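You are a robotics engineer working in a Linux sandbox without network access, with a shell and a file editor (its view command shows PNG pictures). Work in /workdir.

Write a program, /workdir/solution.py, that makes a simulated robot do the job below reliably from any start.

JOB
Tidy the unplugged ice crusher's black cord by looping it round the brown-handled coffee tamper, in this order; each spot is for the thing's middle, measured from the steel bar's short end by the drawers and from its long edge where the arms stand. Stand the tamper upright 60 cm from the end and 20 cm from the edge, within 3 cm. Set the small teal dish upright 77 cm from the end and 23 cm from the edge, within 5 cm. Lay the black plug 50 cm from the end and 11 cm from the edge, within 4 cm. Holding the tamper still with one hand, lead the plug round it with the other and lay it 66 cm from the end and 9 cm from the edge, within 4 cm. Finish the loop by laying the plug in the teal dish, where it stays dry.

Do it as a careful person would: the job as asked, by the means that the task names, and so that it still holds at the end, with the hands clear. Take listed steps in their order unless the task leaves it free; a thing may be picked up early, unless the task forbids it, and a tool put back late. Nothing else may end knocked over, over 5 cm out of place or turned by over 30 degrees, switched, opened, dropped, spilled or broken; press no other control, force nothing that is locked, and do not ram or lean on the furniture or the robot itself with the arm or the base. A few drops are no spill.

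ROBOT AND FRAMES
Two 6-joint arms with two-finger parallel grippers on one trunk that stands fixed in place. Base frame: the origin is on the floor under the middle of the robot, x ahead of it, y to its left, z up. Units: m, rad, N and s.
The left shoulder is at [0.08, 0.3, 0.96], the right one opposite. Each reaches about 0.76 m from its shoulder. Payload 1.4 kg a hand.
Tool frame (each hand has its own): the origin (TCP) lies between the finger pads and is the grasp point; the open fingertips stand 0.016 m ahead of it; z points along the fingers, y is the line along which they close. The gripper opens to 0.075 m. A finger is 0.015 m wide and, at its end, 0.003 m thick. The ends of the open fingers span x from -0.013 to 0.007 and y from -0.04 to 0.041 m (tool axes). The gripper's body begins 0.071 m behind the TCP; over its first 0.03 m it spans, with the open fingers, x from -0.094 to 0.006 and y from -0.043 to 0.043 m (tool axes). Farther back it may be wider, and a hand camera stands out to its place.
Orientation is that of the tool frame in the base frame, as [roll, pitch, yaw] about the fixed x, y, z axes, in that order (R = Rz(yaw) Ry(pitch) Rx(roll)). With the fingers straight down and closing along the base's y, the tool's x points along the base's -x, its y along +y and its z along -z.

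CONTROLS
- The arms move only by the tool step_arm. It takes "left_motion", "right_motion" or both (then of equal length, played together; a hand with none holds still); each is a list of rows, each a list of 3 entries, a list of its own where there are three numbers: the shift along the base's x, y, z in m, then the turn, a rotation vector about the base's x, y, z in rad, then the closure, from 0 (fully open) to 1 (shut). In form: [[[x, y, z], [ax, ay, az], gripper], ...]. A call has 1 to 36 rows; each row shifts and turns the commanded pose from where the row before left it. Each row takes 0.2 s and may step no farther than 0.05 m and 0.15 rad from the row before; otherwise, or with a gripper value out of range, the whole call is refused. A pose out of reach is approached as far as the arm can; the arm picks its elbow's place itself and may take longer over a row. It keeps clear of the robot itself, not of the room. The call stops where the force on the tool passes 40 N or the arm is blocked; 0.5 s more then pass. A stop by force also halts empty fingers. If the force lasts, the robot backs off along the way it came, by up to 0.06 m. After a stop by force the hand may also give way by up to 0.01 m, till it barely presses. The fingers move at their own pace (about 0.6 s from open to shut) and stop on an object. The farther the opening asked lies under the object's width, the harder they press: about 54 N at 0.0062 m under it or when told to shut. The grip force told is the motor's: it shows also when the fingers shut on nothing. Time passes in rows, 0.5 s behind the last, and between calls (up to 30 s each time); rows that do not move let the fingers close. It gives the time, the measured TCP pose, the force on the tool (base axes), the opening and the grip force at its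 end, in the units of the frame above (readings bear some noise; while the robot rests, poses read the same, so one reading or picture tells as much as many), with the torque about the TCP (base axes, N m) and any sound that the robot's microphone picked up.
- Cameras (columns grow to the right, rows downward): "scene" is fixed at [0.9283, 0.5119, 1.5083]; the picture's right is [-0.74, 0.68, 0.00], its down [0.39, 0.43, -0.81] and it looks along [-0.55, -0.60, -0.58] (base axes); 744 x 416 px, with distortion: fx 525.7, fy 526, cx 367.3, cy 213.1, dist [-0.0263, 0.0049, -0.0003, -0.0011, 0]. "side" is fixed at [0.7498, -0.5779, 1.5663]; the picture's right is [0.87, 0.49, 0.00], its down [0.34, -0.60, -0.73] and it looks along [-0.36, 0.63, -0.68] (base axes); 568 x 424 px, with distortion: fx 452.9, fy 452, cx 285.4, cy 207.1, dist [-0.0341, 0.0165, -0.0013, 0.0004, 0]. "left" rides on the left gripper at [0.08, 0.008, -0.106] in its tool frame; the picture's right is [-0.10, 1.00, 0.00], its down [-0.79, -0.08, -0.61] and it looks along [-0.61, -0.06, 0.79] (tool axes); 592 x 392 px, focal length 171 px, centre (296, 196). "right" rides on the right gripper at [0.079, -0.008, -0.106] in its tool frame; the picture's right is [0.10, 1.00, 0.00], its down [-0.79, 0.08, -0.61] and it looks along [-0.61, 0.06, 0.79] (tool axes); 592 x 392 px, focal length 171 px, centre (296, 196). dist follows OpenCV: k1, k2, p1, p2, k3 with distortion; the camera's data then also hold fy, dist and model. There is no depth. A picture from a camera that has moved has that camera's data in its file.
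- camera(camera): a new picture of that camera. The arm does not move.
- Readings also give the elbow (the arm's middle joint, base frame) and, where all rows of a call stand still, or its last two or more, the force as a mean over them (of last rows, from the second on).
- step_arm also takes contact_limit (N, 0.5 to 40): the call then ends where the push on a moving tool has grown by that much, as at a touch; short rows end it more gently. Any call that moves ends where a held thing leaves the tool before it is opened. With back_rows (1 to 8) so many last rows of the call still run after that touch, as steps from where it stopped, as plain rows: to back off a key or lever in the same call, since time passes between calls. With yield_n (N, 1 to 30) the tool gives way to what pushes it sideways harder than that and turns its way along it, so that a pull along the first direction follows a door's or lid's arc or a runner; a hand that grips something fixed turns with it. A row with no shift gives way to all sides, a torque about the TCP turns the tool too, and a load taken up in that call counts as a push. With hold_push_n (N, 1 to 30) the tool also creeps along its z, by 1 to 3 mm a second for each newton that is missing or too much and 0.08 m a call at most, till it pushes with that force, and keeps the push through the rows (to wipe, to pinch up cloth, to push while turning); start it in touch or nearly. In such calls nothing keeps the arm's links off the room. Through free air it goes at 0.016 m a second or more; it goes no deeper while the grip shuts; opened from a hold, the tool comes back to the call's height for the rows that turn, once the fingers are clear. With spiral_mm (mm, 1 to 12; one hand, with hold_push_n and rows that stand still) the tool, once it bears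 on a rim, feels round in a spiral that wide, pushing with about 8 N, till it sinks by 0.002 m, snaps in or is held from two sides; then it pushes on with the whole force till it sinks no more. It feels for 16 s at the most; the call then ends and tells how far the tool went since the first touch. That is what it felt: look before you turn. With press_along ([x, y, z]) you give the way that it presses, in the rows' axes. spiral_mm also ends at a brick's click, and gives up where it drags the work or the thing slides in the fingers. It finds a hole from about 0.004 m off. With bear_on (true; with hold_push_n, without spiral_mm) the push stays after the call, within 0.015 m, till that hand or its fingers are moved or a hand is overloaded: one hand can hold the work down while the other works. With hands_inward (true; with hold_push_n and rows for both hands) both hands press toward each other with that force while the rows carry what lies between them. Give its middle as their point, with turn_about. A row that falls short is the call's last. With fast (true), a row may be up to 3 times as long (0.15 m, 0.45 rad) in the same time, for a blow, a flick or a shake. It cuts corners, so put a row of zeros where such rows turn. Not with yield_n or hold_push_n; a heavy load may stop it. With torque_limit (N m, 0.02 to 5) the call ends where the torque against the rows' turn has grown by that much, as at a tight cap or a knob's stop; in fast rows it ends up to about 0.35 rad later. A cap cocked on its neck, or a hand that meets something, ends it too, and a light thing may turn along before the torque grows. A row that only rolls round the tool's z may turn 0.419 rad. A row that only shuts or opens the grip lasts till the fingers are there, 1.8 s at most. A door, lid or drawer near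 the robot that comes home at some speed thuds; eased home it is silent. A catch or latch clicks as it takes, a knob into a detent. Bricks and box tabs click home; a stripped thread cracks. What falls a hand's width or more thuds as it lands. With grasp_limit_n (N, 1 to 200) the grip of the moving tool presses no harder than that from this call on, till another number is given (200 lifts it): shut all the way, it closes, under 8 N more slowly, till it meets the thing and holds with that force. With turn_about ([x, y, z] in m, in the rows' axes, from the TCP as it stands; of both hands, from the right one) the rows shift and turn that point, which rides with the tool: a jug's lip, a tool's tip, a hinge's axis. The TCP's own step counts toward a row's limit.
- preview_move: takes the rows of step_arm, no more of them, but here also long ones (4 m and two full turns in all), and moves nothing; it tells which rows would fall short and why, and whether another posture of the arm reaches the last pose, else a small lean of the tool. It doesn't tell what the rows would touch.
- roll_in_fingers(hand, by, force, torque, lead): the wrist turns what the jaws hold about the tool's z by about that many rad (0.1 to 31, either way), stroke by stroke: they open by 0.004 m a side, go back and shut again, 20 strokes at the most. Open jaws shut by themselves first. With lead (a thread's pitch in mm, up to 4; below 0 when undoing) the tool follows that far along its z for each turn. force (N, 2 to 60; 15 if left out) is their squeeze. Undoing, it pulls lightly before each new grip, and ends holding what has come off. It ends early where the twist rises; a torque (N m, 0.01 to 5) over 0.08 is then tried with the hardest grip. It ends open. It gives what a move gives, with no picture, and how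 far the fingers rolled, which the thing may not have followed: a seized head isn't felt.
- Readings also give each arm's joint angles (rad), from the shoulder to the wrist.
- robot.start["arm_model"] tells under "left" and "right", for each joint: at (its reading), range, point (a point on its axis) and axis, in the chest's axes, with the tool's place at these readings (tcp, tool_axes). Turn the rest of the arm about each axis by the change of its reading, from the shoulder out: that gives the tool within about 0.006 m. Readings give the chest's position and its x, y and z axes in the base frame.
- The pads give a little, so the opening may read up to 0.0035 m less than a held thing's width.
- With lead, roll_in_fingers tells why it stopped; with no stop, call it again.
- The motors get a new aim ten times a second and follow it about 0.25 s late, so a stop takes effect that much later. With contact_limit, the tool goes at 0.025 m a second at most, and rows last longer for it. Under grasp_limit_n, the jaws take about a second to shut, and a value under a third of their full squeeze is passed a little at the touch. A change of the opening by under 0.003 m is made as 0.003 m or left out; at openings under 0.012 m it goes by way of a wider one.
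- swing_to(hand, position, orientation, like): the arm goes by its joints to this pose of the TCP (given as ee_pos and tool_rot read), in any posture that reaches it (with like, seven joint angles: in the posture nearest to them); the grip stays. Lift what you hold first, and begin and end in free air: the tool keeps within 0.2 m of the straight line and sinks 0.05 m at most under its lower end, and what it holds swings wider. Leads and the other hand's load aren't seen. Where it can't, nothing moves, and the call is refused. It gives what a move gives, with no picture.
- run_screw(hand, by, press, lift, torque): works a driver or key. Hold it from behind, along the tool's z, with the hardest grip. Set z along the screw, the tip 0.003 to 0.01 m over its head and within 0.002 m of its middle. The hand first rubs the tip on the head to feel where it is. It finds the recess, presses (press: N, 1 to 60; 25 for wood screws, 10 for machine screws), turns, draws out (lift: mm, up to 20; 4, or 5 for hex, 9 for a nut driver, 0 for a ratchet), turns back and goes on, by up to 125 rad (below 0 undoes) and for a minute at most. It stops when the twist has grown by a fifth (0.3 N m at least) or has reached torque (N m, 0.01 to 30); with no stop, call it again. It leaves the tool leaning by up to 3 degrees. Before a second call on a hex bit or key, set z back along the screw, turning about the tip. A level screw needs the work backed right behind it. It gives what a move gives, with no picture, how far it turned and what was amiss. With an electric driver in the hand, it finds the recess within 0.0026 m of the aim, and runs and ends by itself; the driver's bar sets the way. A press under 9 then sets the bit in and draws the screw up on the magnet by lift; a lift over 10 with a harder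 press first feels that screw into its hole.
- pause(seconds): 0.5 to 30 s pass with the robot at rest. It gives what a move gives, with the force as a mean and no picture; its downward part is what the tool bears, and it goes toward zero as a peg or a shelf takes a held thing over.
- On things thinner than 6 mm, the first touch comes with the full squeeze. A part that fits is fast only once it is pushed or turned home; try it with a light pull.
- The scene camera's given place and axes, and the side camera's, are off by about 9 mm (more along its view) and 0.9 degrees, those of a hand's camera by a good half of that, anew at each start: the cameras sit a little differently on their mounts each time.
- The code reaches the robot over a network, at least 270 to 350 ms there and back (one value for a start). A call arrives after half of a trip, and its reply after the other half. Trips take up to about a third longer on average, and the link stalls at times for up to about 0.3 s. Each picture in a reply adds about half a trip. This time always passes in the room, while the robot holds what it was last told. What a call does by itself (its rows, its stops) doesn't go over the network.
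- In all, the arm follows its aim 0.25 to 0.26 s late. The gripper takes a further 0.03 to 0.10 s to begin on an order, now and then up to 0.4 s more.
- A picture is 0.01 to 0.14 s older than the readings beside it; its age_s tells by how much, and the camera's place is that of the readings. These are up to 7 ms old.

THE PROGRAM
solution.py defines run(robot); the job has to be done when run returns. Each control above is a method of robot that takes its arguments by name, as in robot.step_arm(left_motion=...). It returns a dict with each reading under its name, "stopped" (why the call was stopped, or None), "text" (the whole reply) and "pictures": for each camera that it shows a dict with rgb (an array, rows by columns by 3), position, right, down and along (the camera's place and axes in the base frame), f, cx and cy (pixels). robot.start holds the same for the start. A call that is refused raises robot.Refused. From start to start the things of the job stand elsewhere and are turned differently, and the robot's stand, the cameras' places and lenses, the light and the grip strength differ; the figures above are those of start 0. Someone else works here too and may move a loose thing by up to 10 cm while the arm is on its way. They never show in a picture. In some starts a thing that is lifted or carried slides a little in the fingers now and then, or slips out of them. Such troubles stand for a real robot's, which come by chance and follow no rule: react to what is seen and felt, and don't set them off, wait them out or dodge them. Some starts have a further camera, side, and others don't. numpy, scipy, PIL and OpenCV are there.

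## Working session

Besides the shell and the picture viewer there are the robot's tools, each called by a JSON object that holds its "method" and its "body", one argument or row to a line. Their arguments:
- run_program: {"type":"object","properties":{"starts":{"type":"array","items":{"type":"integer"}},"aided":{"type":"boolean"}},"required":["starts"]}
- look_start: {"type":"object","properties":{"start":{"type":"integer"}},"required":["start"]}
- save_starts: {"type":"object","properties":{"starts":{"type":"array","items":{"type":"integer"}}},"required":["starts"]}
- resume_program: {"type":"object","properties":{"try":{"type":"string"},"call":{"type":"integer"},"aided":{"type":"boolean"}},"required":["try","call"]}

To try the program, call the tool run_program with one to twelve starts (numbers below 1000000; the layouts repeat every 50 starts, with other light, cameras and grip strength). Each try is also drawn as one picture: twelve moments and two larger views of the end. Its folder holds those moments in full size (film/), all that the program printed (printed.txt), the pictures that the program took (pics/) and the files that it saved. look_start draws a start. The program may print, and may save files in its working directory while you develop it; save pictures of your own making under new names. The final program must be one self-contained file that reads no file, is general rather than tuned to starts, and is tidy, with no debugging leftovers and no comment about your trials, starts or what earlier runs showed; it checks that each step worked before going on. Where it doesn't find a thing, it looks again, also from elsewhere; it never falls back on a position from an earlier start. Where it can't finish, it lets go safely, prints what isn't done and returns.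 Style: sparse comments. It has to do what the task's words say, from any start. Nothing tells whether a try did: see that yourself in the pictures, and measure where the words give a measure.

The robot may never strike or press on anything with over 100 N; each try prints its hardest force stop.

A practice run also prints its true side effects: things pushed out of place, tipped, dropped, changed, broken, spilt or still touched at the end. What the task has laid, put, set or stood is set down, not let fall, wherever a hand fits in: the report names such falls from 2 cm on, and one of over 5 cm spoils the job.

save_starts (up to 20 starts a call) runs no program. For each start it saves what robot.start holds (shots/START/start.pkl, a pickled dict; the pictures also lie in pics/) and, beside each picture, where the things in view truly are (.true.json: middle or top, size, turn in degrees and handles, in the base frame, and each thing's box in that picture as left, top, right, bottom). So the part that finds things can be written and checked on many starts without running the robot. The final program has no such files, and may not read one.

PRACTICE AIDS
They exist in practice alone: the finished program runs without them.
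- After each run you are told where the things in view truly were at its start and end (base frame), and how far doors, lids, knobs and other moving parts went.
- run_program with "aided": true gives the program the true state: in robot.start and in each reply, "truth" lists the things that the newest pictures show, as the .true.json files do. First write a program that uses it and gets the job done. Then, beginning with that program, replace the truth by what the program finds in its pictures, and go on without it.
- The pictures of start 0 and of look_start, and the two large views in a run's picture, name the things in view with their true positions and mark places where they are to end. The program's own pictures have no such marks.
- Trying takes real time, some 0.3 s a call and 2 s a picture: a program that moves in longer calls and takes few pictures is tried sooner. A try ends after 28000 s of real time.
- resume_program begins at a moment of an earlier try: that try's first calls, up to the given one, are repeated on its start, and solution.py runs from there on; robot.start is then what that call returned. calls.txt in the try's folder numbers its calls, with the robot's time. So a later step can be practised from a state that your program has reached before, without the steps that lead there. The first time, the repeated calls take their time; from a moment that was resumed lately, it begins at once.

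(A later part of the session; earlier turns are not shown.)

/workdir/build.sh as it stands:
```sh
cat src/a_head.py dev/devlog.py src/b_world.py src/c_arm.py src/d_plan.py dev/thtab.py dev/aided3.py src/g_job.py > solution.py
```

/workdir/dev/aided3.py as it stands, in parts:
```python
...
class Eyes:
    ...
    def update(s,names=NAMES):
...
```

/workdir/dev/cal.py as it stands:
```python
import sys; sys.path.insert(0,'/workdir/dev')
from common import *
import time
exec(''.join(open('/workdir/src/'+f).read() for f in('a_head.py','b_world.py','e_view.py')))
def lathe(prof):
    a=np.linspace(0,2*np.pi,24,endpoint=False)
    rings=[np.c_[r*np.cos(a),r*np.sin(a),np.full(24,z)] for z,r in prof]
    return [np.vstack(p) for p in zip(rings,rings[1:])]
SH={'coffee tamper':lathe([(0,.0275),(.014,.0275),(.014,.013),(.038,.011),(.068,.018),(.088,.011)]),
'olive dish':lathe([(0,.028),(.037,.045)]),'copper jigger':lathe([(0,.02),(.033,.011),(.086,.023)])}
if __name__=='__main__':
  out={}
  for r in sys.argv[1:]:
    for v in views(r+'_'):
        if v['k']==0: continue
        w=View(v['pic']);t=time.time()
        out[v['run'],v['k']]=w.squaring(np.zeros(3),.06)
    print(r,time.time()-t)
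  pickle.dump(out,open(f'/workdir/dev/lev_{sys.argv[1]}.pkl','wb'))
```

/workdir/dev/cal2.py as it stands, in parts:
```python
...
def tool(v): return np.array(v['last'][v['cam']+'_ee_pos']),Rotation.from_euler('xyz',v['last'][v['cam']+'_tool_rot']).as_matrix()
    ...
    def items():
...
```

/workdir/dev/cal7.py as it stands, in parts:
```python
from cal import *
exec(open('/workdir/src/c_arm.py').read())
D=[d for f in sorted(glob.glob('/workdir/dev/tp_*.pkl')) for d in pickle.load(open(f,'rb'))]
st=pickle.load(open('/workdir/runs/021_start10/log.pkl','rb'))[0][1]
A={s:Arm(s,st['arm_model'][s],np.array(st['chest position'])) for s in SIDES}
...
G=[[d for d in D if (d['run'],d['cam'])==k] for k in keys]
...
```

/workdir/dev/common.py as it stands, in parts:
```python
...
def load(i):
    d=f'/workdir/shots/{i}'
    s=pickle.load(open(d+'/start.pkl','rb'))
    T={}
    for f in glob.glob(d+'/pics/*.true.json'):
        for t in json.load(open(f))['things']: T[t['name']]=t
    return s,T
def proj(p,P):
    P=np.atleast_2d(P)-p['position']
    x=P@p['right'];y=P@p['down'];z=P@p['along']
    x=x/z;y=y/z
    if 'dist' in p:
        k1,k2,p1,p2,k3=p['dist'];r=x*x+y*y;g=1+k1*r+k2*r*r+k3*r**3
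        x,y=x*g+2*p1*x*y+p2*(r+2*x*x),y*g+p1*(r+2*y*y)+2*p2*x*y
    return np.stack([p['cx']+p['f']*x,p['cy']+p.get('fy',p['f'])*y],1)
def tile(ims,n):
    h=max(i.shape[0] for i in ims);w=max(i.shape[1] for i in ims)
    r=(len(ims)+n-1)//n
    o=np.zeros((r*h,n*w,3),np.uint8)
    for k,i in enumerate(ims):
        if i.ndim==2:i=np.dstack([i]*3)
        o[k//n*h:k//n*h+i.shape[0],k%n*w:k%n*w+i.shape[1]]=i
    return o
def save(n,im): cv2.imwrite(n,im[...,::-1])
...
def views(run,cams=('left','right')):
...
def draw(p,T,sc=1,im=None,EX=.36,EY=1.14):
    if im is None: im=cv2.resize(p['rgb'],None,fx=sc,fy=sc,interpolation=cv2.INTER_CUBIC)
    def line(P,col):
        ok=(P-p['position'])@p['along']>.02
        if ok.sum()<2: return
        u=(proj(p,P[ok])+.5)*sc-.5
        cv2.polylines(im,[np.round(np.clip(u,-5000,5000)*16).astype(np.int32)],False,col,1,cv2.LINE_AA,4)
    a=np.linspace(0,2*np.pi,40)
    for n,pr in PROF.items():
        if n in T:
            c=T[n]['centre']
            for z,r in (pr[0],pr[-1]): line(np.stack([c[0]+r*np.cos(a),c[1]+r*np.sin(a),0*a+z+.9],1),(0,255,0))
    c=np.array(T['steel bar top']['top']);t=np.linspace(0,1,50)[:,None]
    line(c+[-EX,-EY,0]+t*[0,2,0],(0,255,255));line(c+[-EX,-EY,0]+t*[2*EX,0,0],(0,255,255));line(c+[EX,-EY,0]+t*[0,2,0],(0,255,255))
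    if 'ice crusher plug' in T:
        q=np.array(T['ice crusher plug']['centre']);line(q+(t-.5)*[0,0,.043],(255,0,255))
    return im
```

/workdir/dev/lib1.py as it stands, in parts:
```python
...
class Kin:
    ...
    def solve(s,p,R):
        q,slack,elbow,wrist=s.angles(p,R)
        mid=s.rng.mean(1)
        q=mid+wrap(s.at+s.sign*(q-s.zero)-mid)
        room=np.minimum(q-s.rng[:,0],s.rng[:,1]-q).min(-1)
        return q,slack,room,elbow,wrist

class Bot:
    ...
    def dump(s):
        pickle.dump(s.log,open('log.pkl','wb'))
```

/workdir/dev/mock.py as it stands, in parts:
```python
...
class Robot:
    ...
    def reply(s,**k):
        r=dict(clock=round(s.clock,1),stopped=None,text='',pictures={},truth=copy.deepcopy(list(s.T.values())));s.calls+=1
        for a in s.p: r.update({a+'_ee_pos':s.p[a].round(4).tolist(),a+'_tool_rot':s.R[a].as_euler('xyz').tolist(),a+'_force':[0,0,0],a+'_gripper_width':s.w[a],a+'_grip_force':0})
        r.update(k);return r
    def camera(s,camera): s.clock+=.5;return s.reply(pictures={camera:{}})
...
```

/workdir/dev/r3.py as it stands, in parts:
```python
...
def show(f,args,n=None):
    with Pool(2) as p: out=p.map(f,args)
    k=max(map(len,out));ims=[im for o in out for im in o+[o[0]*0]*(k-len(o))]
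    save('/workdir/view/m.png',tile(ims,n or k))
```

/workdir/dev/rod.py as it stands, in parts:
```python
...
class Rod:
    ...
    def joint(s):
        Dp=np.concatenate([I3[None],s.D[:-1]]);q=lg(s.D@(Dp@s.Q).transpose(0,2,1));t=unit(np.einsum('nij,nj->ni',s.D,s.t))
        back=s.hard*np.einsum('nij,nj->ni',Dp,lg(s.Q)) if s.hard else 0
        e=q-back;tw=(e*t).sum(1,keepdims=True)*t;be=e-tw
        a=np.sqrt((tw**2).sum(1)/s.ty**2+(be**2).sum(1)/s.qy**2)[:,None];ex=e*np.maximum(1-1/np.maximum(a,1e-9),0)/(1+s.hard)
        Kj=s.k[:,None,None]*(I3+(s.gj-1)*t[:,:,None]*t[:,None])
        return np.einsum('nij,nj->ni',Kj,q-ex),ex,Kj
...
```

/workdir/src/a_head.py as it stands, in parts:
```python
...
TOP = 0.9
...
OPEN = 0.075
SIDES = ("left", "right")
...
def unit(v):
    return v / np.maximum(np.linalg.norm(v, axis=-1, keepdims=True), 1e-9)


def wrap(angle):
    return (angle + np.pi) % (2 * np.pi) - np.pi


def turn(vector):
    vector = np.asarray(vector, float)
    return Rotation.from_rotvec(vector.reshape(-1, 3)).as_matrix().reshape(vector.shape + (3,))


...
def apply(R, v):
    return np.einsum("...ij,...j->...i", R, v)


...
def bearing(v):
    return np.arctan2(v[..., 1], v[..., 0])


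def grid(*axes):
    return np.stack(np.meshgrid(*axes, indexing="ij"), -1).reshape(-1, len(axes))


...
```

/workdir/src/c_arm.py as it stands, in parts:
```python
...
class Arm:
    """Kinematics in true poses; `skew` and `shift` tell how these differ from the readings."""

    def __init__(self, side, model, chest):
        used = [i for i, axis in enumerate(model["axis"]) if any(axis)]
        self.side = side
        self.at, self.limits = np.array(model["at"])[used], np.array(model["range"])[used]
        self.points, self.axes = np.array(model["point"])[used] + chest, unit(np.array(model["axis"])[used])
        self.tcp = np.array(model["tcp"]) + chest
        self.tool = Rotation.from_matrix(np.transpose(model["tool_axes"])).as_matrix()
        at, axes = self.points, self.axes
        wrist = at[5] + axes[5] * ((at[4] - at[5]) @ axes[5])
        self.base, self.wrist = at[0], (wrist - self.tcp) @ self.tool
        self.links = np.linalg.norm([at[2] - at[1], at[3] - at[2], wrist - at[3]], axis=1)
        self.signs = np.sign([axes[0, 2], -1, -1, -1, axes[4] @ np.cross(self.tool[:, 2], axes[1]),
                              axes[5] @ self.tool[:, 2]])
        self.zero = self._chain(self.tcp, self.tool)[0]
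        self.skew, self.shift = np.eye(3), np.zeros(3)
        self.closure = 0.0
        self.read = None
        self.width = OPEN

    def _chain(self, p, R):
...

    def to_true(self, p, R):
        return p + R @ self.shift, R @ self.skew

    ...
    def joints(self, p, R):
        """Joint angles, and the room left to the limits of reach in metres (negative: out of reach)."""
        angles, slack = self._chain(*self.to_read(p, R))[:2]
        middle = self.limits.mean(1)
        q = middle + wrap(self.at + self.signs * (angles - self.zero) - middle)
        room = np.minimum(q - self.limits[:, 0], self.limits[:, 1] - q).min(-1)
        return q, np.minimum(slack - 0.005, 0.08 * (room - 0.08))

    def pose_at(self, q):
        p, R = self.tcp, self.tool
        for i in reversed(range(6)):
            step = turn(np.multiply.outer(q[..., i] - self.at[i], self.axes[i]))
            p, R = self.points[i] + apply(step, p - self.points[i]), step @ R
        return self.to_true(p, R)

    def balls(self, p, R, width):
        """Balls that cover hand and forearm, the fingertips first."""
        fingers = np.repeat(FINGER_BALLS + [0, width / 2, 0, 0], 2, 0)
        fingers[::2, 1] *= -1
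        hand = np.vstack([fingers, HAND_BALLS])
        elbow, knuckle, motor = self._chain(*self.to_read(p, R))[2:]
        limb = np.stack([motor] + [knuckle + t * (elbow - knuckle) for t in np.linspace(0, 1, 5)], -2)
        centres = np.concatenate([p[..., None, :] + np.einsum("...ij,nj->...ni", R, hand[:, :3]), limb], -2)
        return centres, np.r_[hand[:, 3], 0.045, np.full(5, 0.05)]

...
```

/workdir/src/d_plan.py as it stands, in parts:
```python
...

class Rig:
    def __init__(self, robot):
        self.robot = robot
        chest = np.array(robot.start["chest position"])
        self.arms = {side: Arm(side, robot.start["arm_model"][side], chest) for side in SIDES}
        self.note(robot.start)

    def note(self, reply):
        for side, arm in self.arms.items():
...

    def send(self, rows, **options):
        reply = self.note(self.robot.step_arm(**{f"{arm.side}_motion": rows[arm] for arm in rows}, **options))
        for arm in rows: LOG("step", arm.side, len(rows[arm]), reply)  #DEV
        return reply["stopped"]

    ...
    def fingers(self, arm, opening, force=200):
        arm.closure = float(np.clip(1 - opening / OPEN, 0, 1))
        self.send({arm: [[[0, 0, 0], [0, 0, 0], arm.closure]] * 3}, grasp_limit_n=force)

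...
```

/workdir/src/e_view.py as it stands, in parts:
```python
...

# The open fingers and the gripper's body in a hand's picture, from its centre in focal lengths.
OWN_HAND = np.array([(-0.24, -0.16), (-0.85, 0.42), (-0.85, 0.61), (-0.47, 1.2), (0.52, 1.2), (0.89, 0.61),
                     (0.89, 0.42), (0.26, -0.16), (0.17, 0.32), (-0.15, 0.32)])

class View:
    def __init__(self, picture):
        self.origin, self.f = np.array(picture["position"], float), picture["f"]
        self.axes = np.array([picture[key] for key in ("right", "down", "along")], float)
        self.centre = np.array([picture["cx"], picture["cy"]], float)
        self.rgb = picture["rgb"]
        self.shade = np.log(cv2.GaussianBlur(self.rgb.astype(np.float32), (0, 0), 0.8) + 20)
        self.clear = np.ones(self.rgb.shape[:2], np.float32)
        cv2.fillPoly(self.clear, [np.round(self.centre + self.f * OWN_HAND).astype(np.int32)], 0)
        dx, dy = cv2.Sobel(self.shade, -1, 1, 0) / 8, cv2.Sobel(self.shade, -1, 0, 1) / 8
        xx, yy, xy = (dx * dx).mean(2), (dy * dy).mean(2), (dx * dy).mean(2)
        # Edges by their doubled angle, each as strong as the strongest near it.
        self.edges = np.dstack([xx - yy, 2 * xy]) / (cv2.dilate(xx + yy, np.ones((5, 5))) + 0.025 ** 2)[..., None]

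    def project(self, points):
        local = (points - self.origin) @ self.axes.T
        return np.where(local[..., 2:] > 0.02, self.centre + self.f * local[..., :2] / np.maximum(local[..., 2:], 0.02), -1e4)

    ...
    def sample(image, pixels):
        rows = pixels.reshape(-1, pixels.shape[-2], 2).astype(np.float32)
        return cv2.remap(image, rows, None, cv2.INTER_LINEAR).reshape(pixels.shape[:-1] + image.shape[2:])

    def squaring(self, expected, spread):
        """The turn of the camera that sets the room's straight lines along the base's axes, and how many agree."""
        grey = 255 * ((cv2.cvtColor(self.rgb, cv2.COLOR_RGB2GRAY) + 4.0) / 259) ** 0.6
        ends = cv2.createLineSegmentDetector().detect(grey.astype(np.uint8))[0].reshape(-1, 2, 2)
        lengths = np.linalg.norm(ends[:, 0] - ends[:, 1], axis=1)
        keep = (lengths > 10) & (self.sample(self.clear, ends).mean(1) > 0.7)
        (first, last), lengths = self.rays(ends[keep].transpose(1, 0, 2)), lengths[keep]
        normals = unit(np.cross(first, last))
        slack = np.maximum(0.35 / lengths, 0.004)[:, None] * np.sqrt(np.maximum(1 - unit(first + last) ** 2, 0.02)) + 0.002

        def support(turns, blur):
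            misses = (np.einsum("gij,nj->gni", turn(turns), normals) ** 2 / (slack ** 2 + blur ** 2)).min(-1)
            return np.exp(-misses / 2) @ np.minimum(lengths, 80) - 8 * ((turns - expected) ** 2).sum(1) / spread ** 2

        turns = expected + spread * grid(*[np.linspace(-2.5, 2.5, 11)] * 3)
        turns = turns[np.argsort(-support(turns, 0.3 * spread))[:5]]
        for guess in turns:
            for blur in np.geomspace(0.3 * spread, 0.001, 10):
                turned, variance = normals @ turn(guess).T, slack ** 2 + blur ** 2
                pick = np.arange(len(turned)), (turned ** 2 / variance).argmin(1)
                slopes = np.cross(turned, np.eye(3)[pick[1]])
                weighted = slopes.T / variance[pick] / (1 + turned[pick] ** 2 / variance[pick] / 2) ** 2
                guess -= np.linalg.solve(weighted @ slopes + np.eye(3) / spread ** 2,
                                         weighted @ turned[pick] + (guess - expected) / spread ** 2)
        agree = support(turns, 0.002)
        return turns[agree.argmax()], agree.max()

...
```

```bash
cd /workdir/dev; cat > cal9.py <<'E'
from cal7 import *
from scipy.linalg import block_diag
def jac(a,q):
    p,R=a.pose_at(q+1e-4*np.vstack([np.zeros(6),np.eye(6)]));return (p[1:]-p[0]).T/1e-4
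def prior(x,cam):
    a=A[cam];J=jac(a,a.joints(np.array(st[cam+'_ee_pos']),Rotation.from_euler('xyz',st[cam+'_tool_rot']).as_matrix())[0])
    return block_diag(np.linalg.inv(np.diag(x[:6]**-2.)+J.T@J/x[17]**2),np.diag(np.r_[[x[12]]*3,[x[13]]*3,[x[14]]*3]**2))
def build(g,x,P):
    se,sn,sr=x[6:12],x[15],x[16]
    H=[];y=[];N=[]
    for d in g:
        R=d['tool'][1];J=np.vstack([d['Jw'],d['Jv']])
        h=np.c_[J,np.vstack([0*R,R]),np.vstack([0*R,np.eye(3)]),np.vstack([R,0*R])]
        n=(J*se**2)@J.T+np.diag([sr**2]*3+[(sn if d['good'] else .1)**2]*3)
        H.append(h);N.append(n);y.append(np.r_[d['d'],d['e']])
    H=np.vstack(H)
    return H@P@H.T+block_diag(*N),np.concatenate(y),H,P
def nll(v):
    t=0;P={c:prior(np.exp(v),c) for c in SIDES}
    for g in G:
        K,y=build(g,np.exp(v),P[g[0]['cam']])[:2];L=np.linalg.cholesky(K);z=np.linalg.solve(L,y);t+=.5*z@z+np.log(np.diag(L)).sum()
    return t
x=np.r_[np.radians([1,1,1,2.7,1.4,2.6,.1,.15,.05,.1,.15,.1]),.004,.004,.007,.002,.004,.005]
for it in range(2):
    for i,g in enumerate(G):
        K,y=build(g,x,prior(x,g[0]['cam']))[:2];Ki=np.linalg.inv(K);z=(Ki@y/np.sqrt(np.diag(Ki))).reshape(-1,6)
        G[i]=[d for d,zz in zip(g,z) if abs(zz).max()<4]
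    G[:]=[g for g in G if g]
    r=optimize.minimize(nll,np.log(x),method='L-BFGS-B',options=dict(maxiter=40));x=np.exp(r.x)
    print(sum(map(len,G)),r.fun,np.degrees(x[:12]).round(2),(x[12:]*1000).round(1))
E=[]
for g in G:
    K,y,H,P=build(g,x,prior(x,g[0]['cam']));rot=np.tile(np.arange(6)<3,len(g));e=(y[~rot]-K[~rot][:,rot]@np.linalg.solve(K[rot][:,rot],y[rot])).reshape(-1,3)
    E+= [ee for ee,d in zip(e,g) if d['good']]
    s=P@H.T@np.linalg.solve(K,y)
    if g[0]['run'][:3]=='021': print(g[0]['run'][4:],g[0]['cam'][0],len(g),np.degrees(s[:6]).round(1),(s[6:9]*1000).round(),(s[9:12]*1000).round())
print('from rotations',np.std(E,0).round(4),np.mean(E,0).round(4))
E
OMP_NUM_THREADS=1 python3 cal9.py
```

```text
494 -12132.868974590929 [ 0.48  0.35  0.   76.94  1.52  2.61  0.1   0.18  0.    0.    0.16  0.  ] [ 4.7  7.2  7.   1.7  3.7 11.4]
491 -12074.09914632245 [4.900e-01 2.900e-01 0.000e+00 7.704e+01 1.530e+00 2.610e+00 7.000e-02
 1.800e-01 0.000e+00 0.000e+00 1.600e-01 0.000e+00] [ 4.7  7.2  7.1  1.6  3.7 11.5]
start0 l 12 [ 0.1  0.1  0.   2.   1.6 -4.2] [ 3.  2. -5.] [ 5. -7. -2.]
start0 r 11 [-0.5  0.1  0.   3.3  0.5  0.3] [ 4. -3.  4.] [ 8.  4. -2.]
start10 l 15 [ 0.2  0.1 -0.   0.6  0.1  1.6] [-1.  3. -2.] [-0.  0.  3.]
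start10 r 12 [-0.1  0.1  0.   3.5  0.8  3.9] [-0.  2.  3.] [ 7.  1. -3.]
start17 l 18 [-0.6  0.   0.  -0.5 -0.6  4.3] [ 8. -0. -8.] [-5.  3.  0.]
start17 r 12 [-0.1 -0.4 -0.  -0.8  0.6 -0.1] [-2.  1. -5.] [-4.  4. -2.]
start20 l 14 [-0.  -0.1 -0.   0.4  1.8 -2.5] [ 3. -2.  0.] [-3. -7.  2.]
start20 r 18 [-0.3  0.   0.   1.5 -0.7 -2.8] [-3. -1.  8.] [ 1. -1. -4.]
start55 l 2 [ 0.1 -0.1 -0.  -2.5  1.3 -1.7] [ 3. -2. -6.] [-13.  -7.   4.]
start55 r 18 [ 0.2 -0.1  0.  -5.9  1.2 -2.4] [ 1. -1. -3.] [-19.   5.  -3.]
start62 l 10 [ 0.  -0.  -0.  -3.4  0.3 -0.3] [ 8.  0. -8.] [-16.   2.   3.]
start62 r 10 [-1.1  0.1 -0.   3.7 -2.8 -1. ] [-12.  -5.  10.] [11.  1. -2.]
start74 l 14 [-0.   0.2  0.  -2.5 -0.   2.6] [ 3. -3. -2.] [-13.   6.   3.]
start74 r 15 [ 0.3 -0.2 -0.  -3.8  1.2  1.1] [ 5. -2. -4.] [-17.  -1.   3.]
start81 l 15 [ 0.6 -0.1  0.   0.7  2.2 -1.6] [-0. -4.  2.] [ 1. -1.  1.]
start81 r 16 [-0.2  0.   0.  -0.2  2.2  3.6] [-7.  3.  1.] [1. 8. 2.]
from rotations [0.0123 0.0058 0.0048] [-0.0038  0.0014  0.0003]
```

```bash
cd /workdir/dev; python3 - <<'E'
s=open('cal9.py').read()
s=s.replace("return block_diag(np.linalg.inv(np.diag(x[:6]**-2.)+J.T@J/x[17]**2),np.diag(np.r_[[x[12]]*3,[x[13]]*3,[x[14]]*3]**2))",
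"T=np.eye(15);T[9:12,:6]=-J*x[17];return T@np.diag(np.r_[x[:6],[x[12]]*3,[x[13]]*3,[x[14]]*3]**2)@T.T").replace(".004,.005]",".004,.9]").replace("if g[0]['run'][:3]=='021'","if 0")
open('cal10.py','w').write(s)
E
OMP_NUM_THREADS=1 python3 cal10.py
```

```text
494 -12238.134200629975 [0.38 0.   0.02 2.9  1.41 2.6  0.08 0.18 0.   0.   0.16 0.06] [  4.6   1.9   7.    1.8   3.7 934.9]
491 -12179.798843601002 [0.39 0.   0.02 2.9  1.42 2.6  0.06 0.17 0.   0.   0.16 0.05] [  4.6   1.9   7.    1.7   3.7 931.9]
from rotations [0.0052 0.0046 0.0044] [-0.0038  0.0017  0.0003]
```

```bash
cd /workdir/dev; cat > fing2.py <<'E'
from cal2 import *
ims=[]
for run,h in(('021_start10','left'),('021_start10','right'),('021_start62','left'),('021_start62','right')):
    W=[v for v in views(run) if v['cam']==h and v['k']>0 and v['last'][h+'_gripper_width']>.074]
    e=np.mean([np.linalg.norm(View(v['pic']).edges,axis=2) for v in W],0)
    im=np.mean([v['pic']['rgb']**.5 for v in W],0);im=np.clip(im*15,0,255);im[...,0]=np.clip(im[...,0]+e**2*400,0,255);im=im.astype(np.uint8)
    v=W[0];p=v['pic'];P,R=tool(v)
    print(run,h,((p['position']-P)@R).round(4),(p['right']@R).round(3),(p['along']@R).round(3),p['f'],p['cx'],p['cy'])
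    sc=2.5;im=cv2.resize(im,None,fx=sc,fy=sc,interpolation=cv2.INTER_CUBIC)
    for X in[(0,0,0)]+[(x,y,z) for y in(-.0375,.0375) for x,z in((.005,.016),(-.01,.016),(.005,-.02),(.005,-.06))]:
        u=(proj(p,P+R@X)[0]+.5)*sc-.5;cv2.circle(im,tuple(np.round(u).astype(int)),2,(0,255,0),-1)
    ims.append(im[int(150*sc):int(330*sc),int(146*sc):int(446*sc)])
save('/workdir/view/m.png',tile(ims,2))
E
OMP_NUM_THREADS=1 python3 fing2.py
```

```text
021_start10 left [ 0.0794  0.0074 -0.1065] [-0.099  0.995 -0.001] [-0.611 -0.06   0.789] 171.3 296.0 196.0
021_start10 right [ 0.0798 -0.0074 -0.1069] [ 0.097  0.995 -0.   ] [-0.611  0.06   0.79 ] 171.3 296.0 196.0
021_start62 left [ 0.0796  0.0076 -0.107 ] [-0.098  0.995 -0.001] [-0.609 -0.059  0.791] 171.3 296.0 196.0
021_start62 right [ 0.0794 -0.0072 -0.1064] [ 0.095  0.995 -0.001] [-0.611  0.059  0.79 ] 171.3 296.0 196.0
```

View /workdir/view/m.png

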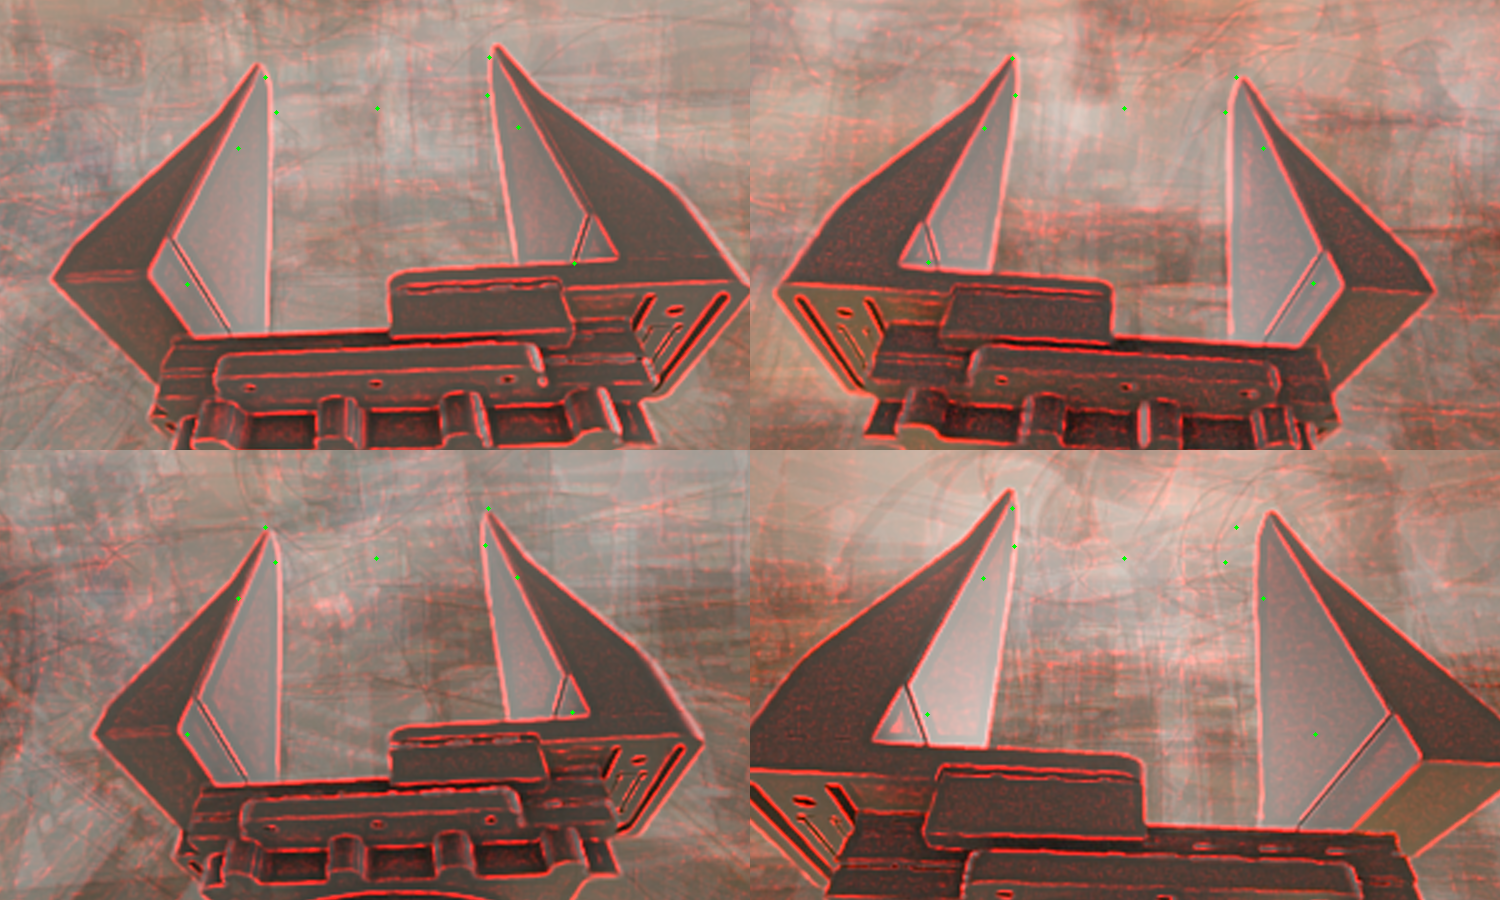

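```bash
cd /workdir/dev; cat >> cal10.py <<'E'
pickle.dump({(g[0]['run'],g[0]['cam']):(lambda K,y,H,P:(P@H.T@np.linalg.solve(K,y),sum(d['good'] for d in g)))(*build(g,x,prior(x,g[0]['cam']))) for g in G},open('state.pkl','wb'))
E
OMP_NUM_THREADS=1 python3 cal10.py >/dev/null; cat > fing3.py <<'E'
from cal2 import *
S=pickle.load(open('state.pkl','rb'));I=[]
for (run,h),(s,n) in S.items():
    W=[v for v in views(run) if v['cam']==h and v['last'][h+'_gripper_width']>.074]
    Es=[View(v['pic']).edges for v in W];w=View(W[1]['pic']);P,R=tool(W[1])
    w.origin=(w.origin-P)@R;w.axes=w.axes@R;w.E=np.mean(Es,0);w.Eb=cv2.GaussianBlur(w.E,(0,0),2);w.m=s[6:9];w.mu=s[12:15];w.n=n;w.name=run[4:]+h[0];w.first=Es[:3];w.ax0=w.axes;I.append(w)
def lines(x):
    a0,a1,f0,f1,o0,o1,o2=x/1000
    L=[((a0,.0375,.014),(a1,.0375,-.04)),((f0,.0375,.008),(f1,.0375,-.035)),((a0,o0,.014),((a0+a1)/2,o1,-.015)),(((a0+a1)/2,o1,-.015),(a1,o2,-.04))]
    L=np.array(L);L=np.concatenate([L,L*[1,-1,1]]);t=np.linspace(0,1,16)[:,None]
    return L[:,:1]+t*(L[:,1:]-L[:,:1])
def score(w,L,M,E):
    u=w.project(L-M[:,None,None]);d=u[:,:,-1]-u[:,:,0];a=2*bearing(d)
    return -(w.sample(E,u)*np.stack([np.cos(a),np.sin(a)],-1)[:,:,None]).sum(-1).mean((1,2))
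x=np.array([6,8,-14,-40,41,50,63.])
for w in I: w.axes=w.ax0@turn(w.mu).T
good=[w for w in I if w.n>=4]
for k,(j,rng) in enumerate([((0,1),((-2,12),(-2,16))),((2,3),((-22,-6),(-70,-20))),((4,5),((36,46),(42,60))),((6,5),((50,80),(42,60)))]):
    best=[]
    for g in grid(*[np.linspace(*r,25) for r in rng]):
        y=x.copy();y[list(j)]=g;best.append((np.mean([score(w,lines(y)[[k,k+4]],w.m[None],w.Eb)[0] for w in good]),y))
    x=max(best,key=lambda b:b[0])[1]
print(x.round(1))
def fitm(w,L,Eb,E):
    m=np.zeros(3)
    for span,EE in((.016,Eb),(.003,Eb),(.0012,E)):
        G=m+grid(*[np.linspace(-span,span,11)]*3);s=score(w,L,G,EE);m=G[s.argmax()]
    return m,s.max()
for w in I: w.axes=w.ax0
for it in range(3):
    for w in I: w.mf,w.sf=fitm(w,lines(x),w.Eb,w.E)
    off=np.median([w.mf-w.m for w in good],0)
    r=optimize.minimize(lambda y:-np.mean([score(w,lines(y),(w.mf-off)[None],w.E)[0] for w in I]),x,method='Powell');x=r.x
    print(x.round(1),-r.fun,off.round(4),np.std([w.mf-w.m for w in good],0).round(4),np.mean([w.mf for w in I],0).round(4),np.std([w.mf for w in I],0).round(4))
for n in(1,2,3):
    e=[]
    for w in I:
        E=np.mean(w.first[:n],0);e.append(fitm(w,lines(x),cv2.GaussianBlur(E,(0,0),2),E)[0]-w.mf)
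    print(n,np.sort(np.linalg.norm(e,axis=1)*1000).round(1)[[18,-4,-3,-2,-1]])
print(np.round([w.sf for w in I],2))
E
OMP_NUM_THREADS=1 python3 fing3.py
```

```text
[  5.6  11.5  -9.3 -36.7  40.6  42.8  50. ]
[  6.4  12.2  -9.  -39.2  40.8  43.3  50.4] 0.5079919118137501 [-0.0009  0.0001 -0.0005] [0.0011 0.0017 0.001 ] [ 0.001   0.0005 -0.003 ] [0.0038 0.0034 0.0043]
[  6.   12.   -9.8 -39.5  40.9  43.4  50.3] 0.5089638700168336 [0.0002 0.0001 0.0003] [0.0011 0.0017 0.0013] [ 0.0017  0.0005 -0.0019] [0.0038 0.0034 0.0044]
[  5.8  11.9  -8.6 -39.5  41.1  43.5  50.2] 0.5068371715912545 [-0.0002  0.0001  0.0012] [0.0011 0.0017 0.0011] [ 0.0014  0.0005 -0.0017] [0.0038 0.0034 0.0043]
1 [1.5 3.  3.1 3.2 3.7]
2 [1.2 2.4 2.5 2.7 3.2]
3 [0.8 2.1 2.1 2.1 3.3]
[0.57 0.61 0.57 0.56 0.5  0.51 0.53 0.49 0.45 0.6  0.52 0.59 0.43 0.61
 0.52 0.5  0.49 0.46 0.51 0.48 0.52 0.48 0.5  0.57 0.52 0.48 0.47 0.47
 0.48 0.52 0.55 0.57 0.53 0.52 0.49 0.53 0.5  0.48 0.52 0.54]
```

```bash
cd /workdir; cp -r src src_v2; python3 - <<'E'
s=open('src/c_arm.py').read()
s=s.replace('''    """Kinematics in true poses; `skew` and `shift` tell how these differ from the readings."""''','''    """Kinematics in true poses, which differ from the readings by a bias in each joint."""''')
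s=s.replace('''    def __init__(self, side, model, chest):''','''    def __init__(self, side, model, chest, read):''')
s=s.replace('''        self.skew, self.shift = np.eye(3), np.zeros(3)
        self.closure = 0.0
        self.read = None
        self.width = OPEN
''','''        self.bias, self.drift = np.zeros(6), np.zeros(3)
        self.read, self.width, self.closure = read, OPEN, 0.0
        self.rest = self.joints(*read)[0]
''')
a=s.index('    def to_true');b=s.index('    def balls')
s=s[:a]+'''    def _reach(self, q):
        p, R = self.tcp, self.tool
        for i in reversed(range(6)):
            step = turn(np.multiply.outer(q[..., i] - self.at[i], self.axes[i]))
            p, R = self.points[i] + apply(step, p - self.points[i]), step @ R
        return p, R

    def _angles(self, p, R):
        angles, slack = self._chain(p, R)[:2]
        middle = self.limits.mean(1)
        return middle + wrap(self.at + self.signs * (angles - self.zero) - middle), slack

    def _error(self, q):
        (p, R), (true_p, true_R) = self._reach(q), self.pose_at(q)
        return true_p - p, true_R @ np.swapaxes(R, -1, -2)

    def set_bias(self, bias):
        """The readings give the tool's place rightly in the posture of rest, whatever the bias."""
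        self.bias, self.drift = bias, self._reach(self.rest + bias)[0] - self._reach(self.rest)[0]

    def joint_axes(self):
        R = self._reach(self._angles(*self.read)[0] + 1e-3 * np.eye(7, 6))[1]
        return Rotation.from_matrix(R[:6] @ R[6].T).as_rotvec() / 1e-3

    def to_read(self, p, R):
        shift, skew = self._error(self.joints(p, R)[0])
        return p - shift, np.swapaxes(skew, -1, -2) @ R

    @property
    def pose(self):
        shift, skew = self._error(self._angles(*self.read)[0])
        return self.read[0] + shift, skew @ self.read[1]

    def joints(self, p, R):
        """Joint angles, and the room left to the limits of reach in metres (negative: out of reach)."""
        q, slack = self._angles(p + self.drift, R)
        q = q - self.bias
        room = np.minimum(q - self.limits[:, 0], self.limits[:, 1] - q).min(-1)
        return q, np.minimum(slack - 0.005, 0.08 * (room - 0.08))

    def pose_at(self, q):
        p, R = self._reach(q + self.bias)
        return p - self.drift, R

'''+s[b:]
s=s.replace("elbow, knuckle, motor = self._chain(*self.to_read(p, R))[2:]","elbow, knuckle, motor = (joint - self.drift for joint in self._chain(p + self.drift, R)[2:])")
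open('src/c_arm.py','w').write(s)
s=open('src/d_plan.py').read()
a=s.index('class Rig:');b=s.index('    def send')
s=s[:a]+'''def reading(reply, side):
    return np.array(reply[f"{side}_ee_pos"]), Rotation.from_euler("xyz", reply[f"{side}_tool_rot"]).as_matrix()


class Rig:
    def __init__(self, robot):
        self.robot, start = robot, robot.start
        self.arms = {side: Arm(side, start["arm_model"][side], np.array(start["chest position"]), reading(start, side))
                     for side in SIDES}

    def note(self, reply):
        for side, arm in self.arms.items():
            arm.read, arm.width = reading(reply, side), reply[f"{side}_gripper_width"]
        return reply

'''+s[b:]
open('src/d_plan.py','w').write(s)

s=open('src/e_view.py').read()
a=s.index('# The open fingers');b=s.index('class View')
s=s[:a]+'''# One open finger in tool axes: its straight edges, and the corners of its bulk and of the gripper's body.
FINGER_EDGES = np.array([[(6, 37.5, 14), (12, 37.5, -40)], [(-9.5, 37.5, 8), (-39.5, 37.5, -35)],
                         [(6, 41, 14), (9, 43.4, -15)], [(9, 43.4, -15), (12, 50.3, -40)]]) / 1000
FINGER = np.array([(7, 37, 17), (-9, 37, 17), (7, 42, 17), (15, 37, -58), (-58, 37, -58), (15, 58, -58)]) / 1000
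BODY = np.array([(x, y * side, z) for x, y, z in ((15, 58, -55), (30, 35, -105), (-58, 40, -62)) for side in (1, -1)]) / 1000
MIRROR = np.array([1, -1, 1])


def doubled(normals):
    x, y = np.moveaxis(unit(normals), -1, 0)
    return np.stack([x * x - y * y, 2 * x * y], -1)


'''+s[b:]
s=s.replace('''        cv2.fillPoly(self.clear, [np.round(self.centre + self.f * OWN_HAND).astype(np.int32)], 0)
''','')
s=s.replace("+ 0.025 ** 2)","+ 0.014 ** 2)")
s=s.replace('''    def squaring''','''    def hide(self, corners):
        pixels = self.project(corners)
        hull = cv2.convexHull(np.round(pixels).astype(np.int32))
        if pixels.min() > -1e4:
            cv2.fillConvexPoly(self.clear, hull, 0)
            cv2.polylines(self.clear, [hull], True, 0, 3)

    def squaring''')
s=s.replace('''    def squaring(self, expected, spread):''','''    def squaring(self, spread):''').replace("8 * ((turns - expected) ** 2).sum(1)","8 * (turns ** 2).sum(1)").replace("turns = expected + spread * grid","turns = spread * grid").replace("(guess - expected) / spread","guess / spread")
s+='''

class Camera:
    """A hand's camera. Its pictures show how it sits on the hand, and the bias of the arm's joints."""

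    def __init__(self, arm, picture):
        self.arm, self.shift, self.fingers = arm, np.zeros(3), []
        self.errors, self.doubt = np.zeros(9), np.diag(np.radians([0.4, 0.2, 0.2, 3, 1.5, 2.6, 0.4, 0.4, 0.4]) ** 2)
        self.seat(self.in_tool(picture))

    def in_tool(self, picture):
        view, (p, R) = View(picture), self.arm.read
        view.origin, view.axes = (view.origin - p) @ R, view.axes @ R
        return view

    def seat(self, view):
        """Finds the camera's shift on its mount from where the open fingers show."""
        self.fingers.append(view.edges)
        sharp = np.mean(self.fingers, 0)
        soft = cv2.GaussianBlur(sharp, (0, 0), 2)
        ends = np.concatenate([FINGER_EDGES, FINGER_EDGES * MIRROR])
        points = np.linspace(ends[:, 0], ends[:, 1], 16, axis=1)
        self.shift = np.zeros(3)
        for span, edges in ((0.016, soft), (0.003, soft), (0.0012, sharp)):
            shifts = self.shift + grid(*[np.linspace(-span, span, 11)] * 3)
            pixels = view.project(points - shifts[:, None, None])
            along = doubled(pixels[:, :, -1:] - pixels[:, :, :1])
            self.shift = shifts[(view.sample(edges, pixels) * along).sum((1, 2, 3)).argmin()]

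    def view(self, picture):
        arm, view = self.arm, self.in_tool(picture)
        if arm.width > OPEN - 0.002 and len(self.fingers) < 6:
            self.seat(view)
        view.origin += self.shift
        finger = FINGER + [0, (arm.width - OPEN) / 2, 0]
        for part in (finger, finger * MIRROR, BODY):
            view.hide(part)
        mounted, R = view.axes, arm.pose[1]
        view.axes = mounted @ (R @ turn(self.errors[6:])).T
        slopes = np.hstack([arm.joint_axes().T, R])
        expected = slopes @ self.doubt @ slopes.T + 0.005 ** 2 * np.eye(3)
        turned, support = view.squaring(1.3 * np.sqrt(expected.diagonal().max()) + 0.005)
        gain = self.doubt @ slopes.T @ np.linalg.inv(expected + (0.01 * 500 / max(support, 1)) ** 2 * np.eye(3))
        self.errors = self.errors + gain @ turned
        self.doubt = self.doubt - gain @ slopes @ self.doubt + 0.0005 ** 2 * np.eye(9)
        arm.set_bias(self.errors[:6])
        view.turned, view.support = turned, support  #DEV
        p, R = arm.pose
        view.origin, view.axes = p + R @ view.origin, view.axes @ turn(turned).T
        return view
'''
open('src/e_view.py','w').write(s)
E
cat > dev/pp.py <<'E'
import sys; sys.path.insert(0,'/workdir/dev')
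from common import *
import time,types
def NOTE(*a): pass
def LOG(*a): pass
for f in('a_head.py','b_world.py','c_arm.py','d_plan.py','e_view.py','f_eyes.py'):
    if os.path.exists('/workdir/src/'+f): exec(compile(open('/workdir/src/'+f).read(),f,'exec'))
NAMES={'tamper':'coffee tamper','dish':'olive dish','plug':'ice crusher plug','jigger':'copper jigger'}
RUNS=[os.path.basename(d) for r in('020','021','022','018','019') for d in sorted(glob.glob(f'/workdir/runs/{r}_*')) if '54' not in d]
def calibrate(run):
    st=pickle.load(open(f'/workdir/runs/{run}/log.pkl','rb'))[0][1];rig=Rig(types.SimpleNamespace(start=st))
    cams={s:Camera(rig.arms[s],st['pictures'][s]) for s in SIDES};out={}
    for v in views(run):
        if v['k']==0: continue
        rig.note(v['last']);w=cams[v['cam']].view(v['pic']);mate=rig.arms[SIDES[v['cam']=='left']]
        out[v['k']]=dict(origin=w.origin,axes=w.axes,clear=np.packbits(w.clear>0),turned=w.turned,support=w.support,mate=mate.balls(*mate.pose,mate.width),pose=rig.arms[v['cam']].pose)
    pickle.dump(out,open(f'/workdir/runs/{run}/cal.pkl','wb'))
def cviews(run,test=lambda v:True,opened=True):
    C=pickle.load(open(f'/workdir/runs/{run}/cal.pkl','rb'))
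    for v in views(run):
        if v['k']==0 or opened and v['last'][v['cam']+'_gripper_width']<.07: continue
        c=C[v['k']];v.update(c);v['pic']=dict(v['pic'],position=c['origin'],right=c['axes'][0],down=c['axes'][1],along=c['axes'][2])
        if not test(v): continue
        w=View(v['pic']);w.clear=np.unpackbits(c['clear']).reshape(392,592).astype(np.float32);v['w']=w
        yield v
if __name__=='__main__':
    for run in RUNS[int(sys.argv[1])::2]: calibrate(run)
E
export OMP_NUM_THREADS=1; cd dev; time (python3 pp.py 0 & python3 pp.py 1; wait)
cat > pp1.py <<'E'
from pp import *
D=[d for f in sorted(glob.glob('/workdir/dev/tp_*.pkl')) for d in pickle.load(open(f,'rb'))]
E=[];T=[]
for run in RUNS:
    C=pickle.load(open(f'/workdir/runs/{run}/cal.pkl','rb'))
    T+=[(np.degrees(np.linalg.norm(c['turned'])),c['support']) for k,c in C.items() if k>2]
    for d in D:
        if d['run']==run and((d['s']>.3).sum()>=2 or (d['s'].max()>.33 and d['near']<.22)):
            E.append(np.r_[C[d['k']]['origin']-d['pos']-d['e'],np.degrees(Rotation.from_matrix(C[d['k']]['axes'].T@C[d['k']]['axes']).magnitude())])
E=np.array(E)[:,:3]*1000;print(len(E),np.median(E,0).round(1),(1.48*np.median(abs(E-np.median(E,0)),0)).round(1),np.percentile(abs(E),95,axis=0).round(1))
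print(np.percentile(T,[1,5,50,95,99,100],axis=0).round(2).T)
E
python3 pp1.py
```

```text
209 [ 2.3 -0.1  0.5] [2.6 2.3 2.4] [7.  5.5 5.7]
[[9.00000e-02 1.30000e-01 4.00000e-01 1.02000e+00 1.80000e+00 4.88000e+00]
 [6.42800e+02 1.13013e+03 2.17598e+03 3.52636e+03 4.09962e+03 4.58830e+03]]
real	0m45.573s
user	1m21.033s
sys	0m2.394s
```

```bash
cd /workdir/dev; cat > pp2.py <<'E'
from pp import *
def edge(view,starts,along):
    pixels=view.project(starts[:,None]+np.linspace(0,1,120)[:,None]*along)
    clear=view.sample(view.clear,pixels)
    tangent=view.project(starts[:,None]+np.linspace(.01,1.01,120)[:,None]*along)-pixels
    lines=(-(view.sample(view.edges,pixels)*doubled(tangent)).sum(-1)*clear).sum(1)/np.maximum(clear.sum(1),30)
    return lines
import matplotlib; matplotlib.use('Agg'); import matplotlib.pyplot as plt
fig,ax=plt.subplots(2,1,figsize=(14,8))
for run in RUNS:
    for v in cviews(run,lambda v:v['k']<=2):
        c=v['T']['steel bar top']['top'];xs=np.arange(.2,.9,.001);w=v['w']
        l=edge(w,grid(xs,[w.origin[1]-.3],[TOP]),np.array([0,.6,0]));ax[0].plot(xs-c[0]+.36,l,lw=.5)
        if v['cam']=='right':
            ys=np.arange(-1,-.3,.001);l=edge(w,grid([c[0]-.34],ys,[TOP]),np.array([.45,0,0]));ax[1].plot(ys-c[1]+1.143,l,lw=.5)
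ax[0].set_xlim(-.06,.4);ax[1].set_xlim(-.06,.4)
plt.tight_layout();plt.savefig('/workdir/view/m.png')
E
OMP_NUM_THREADS=1 python3 pp2.py
```

```text
Traceback (most recent call last):
  File "/workdir/dev/pp2.py", line 8, in <module>
    import matplotlib; matplotlib.use('Agg'); import matplotlib.pyplot as plt
    ^^^^^^^^^^^^^^^^^
ModuleNotFoundError: No module named 'matplotlib'
```

View /workdir/view/m.png

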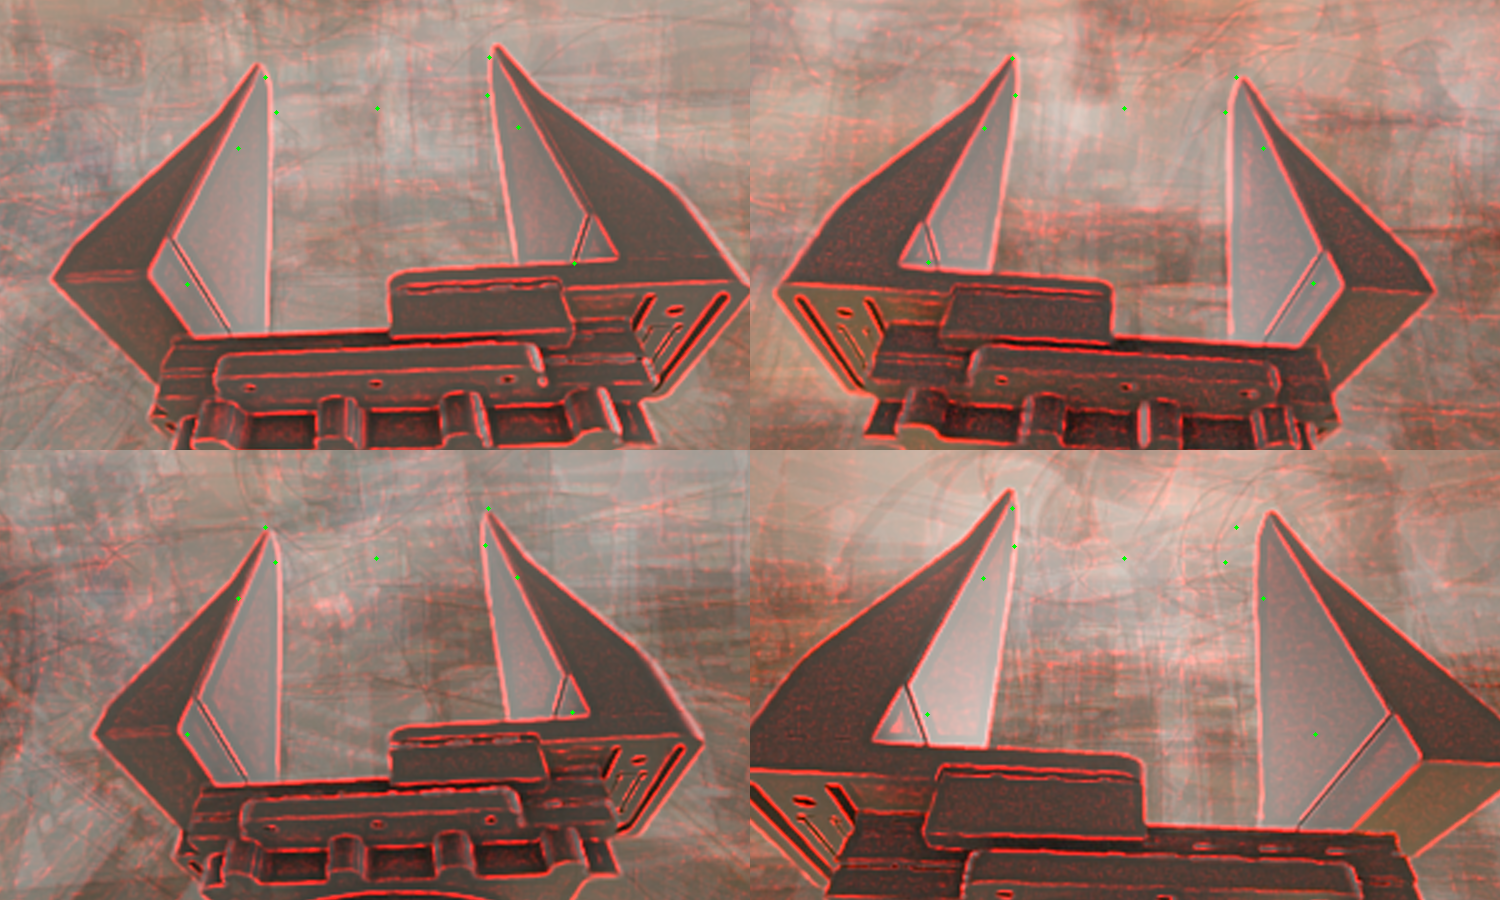

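```bash
cd /workdir/dev; python3 - <<'E'
s=open('pp2.py').read()
s=s[:s.index('import matplotlib')]+'''
from scipy.signal import find_peaks
def pk(x,l): return ' '.join(f"{x[i]*1000:.0f}:{l[i]:.2f}" for i in find_peaks(l,height=.3,prominence=.1)[0] if x[i]>-.018)
for run in RUNS[:15]:
    o=[run[4:]]
    for v in cviews(run,lambda v:v['k']<=2):
        c=v['T']['steel bar top']['top'];xs=np.arange(.2,.9,.001);w=v['w']
        l=edge(w,grid(xs,[w.origin[1]-.3],[TOP]),np.array([0,.6,0]));o+=[v['cam'][0],pk(xs-c[0]+.36,l)]
        if v['cam']=='right':
            ys=np.arange(-1,-.3,.001);l=edge(w,grid([c[0]-.34],ys,[TOP]),np.array([.45,0,0]));o+=['END',pk(ys-c[1]+1.143,l)]
    print(*o)
'''
open('pp2.py','w').write(s)
E
OMP_NUM_THREADS=1 python3 pp2.py
cat > pp3.py <<'E'
from pp import *
ims=[]
for run in RUNS[:15]:
    for v in cviews(run,lambda v:v['tag'] in('start','bend','tamper','S4','S3')):
        w=v['w'];c=np.array(v['T']['ice crusher']['centre'])*[1,1,0]+[-.115,0,TOP]
        if abs(v['T']['ice crusher']['yaw']-90)>1: continue
        Y,Z=np.meshgrid(np.arange(.13,-.13,-.001),np.arange(.34,-.03,-.001));P=c+np.stack([0*Y,Y,Z],-1);u=w.project(P)
        cl=w.sample(w.clear,u)
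        if cl[250:].mean()<.95 or np.linalg.norm(w.origin-c)>.42: continue
        im=(255*(w.sample(w.rgb,u)/255.)**.7).astype(np.uint8);im[340,::3]=(0,255,0);im[::3,130-92]=im[::3,130+92]=(0,255,0);im[20,::3]=(0,255,0);im[::10,:5]=255
        cv2.putText(im,f"{run[9:]} {((w.origin-c)*100).round().astype(int)}",(5,14),0,.45,(255,255,0),1);ims.append(im)
print(len(ims));save('/workdir/view/m.png',tile(ims[::max(1,len(ims)//12)][:12],6))
E
OMP_NUM_THREADS=1 python3 pp3.py
```

```text
start1 l -17:0.48 -10:0.46 -3:0.69 2:0.50 r -1:0.72 2:0.58 END 8:0.51
start13 l -17:0.65 -8:0.49 -3:0.60 2:0.66 r -18:0.35 -9:0.44 -4:0.71 1:0.62 END 1:0.66
start3 l -5:0.69 2:0.63 r -16:0.32 -8:0.73 -1:0.74 END 0:0.71
start31 l -7:0.67 0:0.64 r -15:0.54 -9:0.77 -1:0.82 END 0:0.61
start0 l -6:0.66 3:0.63 r -8:0.67 1:0.80 END -6:0.67
start10 l -13:0.31 -7:0.54 1:0.54 r -9:0.72 -2:0.83 END 6:0.63
start17 l -9:0.40 -5:0.51 0:0.51 r -18:0.31 -9:0.31 -5:0.66 1:0.54 END 3:0.66
start20 l -6:0.70 2:0.62 r -14:0.44 -6:0.67 1:0.79 END 0:0.63
start55 l -5:0.40 3:0.68 r -17:0.41 -8:0.76 -1:0.65 END -2:0.56
start62 l -6:0.71 2:0.69 r -12:0.35 -6:0.74 1:0.74 END -3:0.57
start74 l -8:0.52 -4:0.43 2:0.61 r -9:0.40 -4:0.70 1:0.67 END 1:0.75
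start81 l -6:0.76 2:0.60 r -14:0.43 -7:0.74 0:0.79 END 0:0.52
start55 l -5:0.41 3:0.66 r -16:0.39 -8:0.75 -1:0.66 END -3:0.56
start77 l -5:0.45 1:0.67 r -5:0.66 1:0.79 END -6:0.71
start96 l -5:0.61 3:0.53 r -13:0.33 -7:0.71 0:0.67 END -2:0.59
50
```

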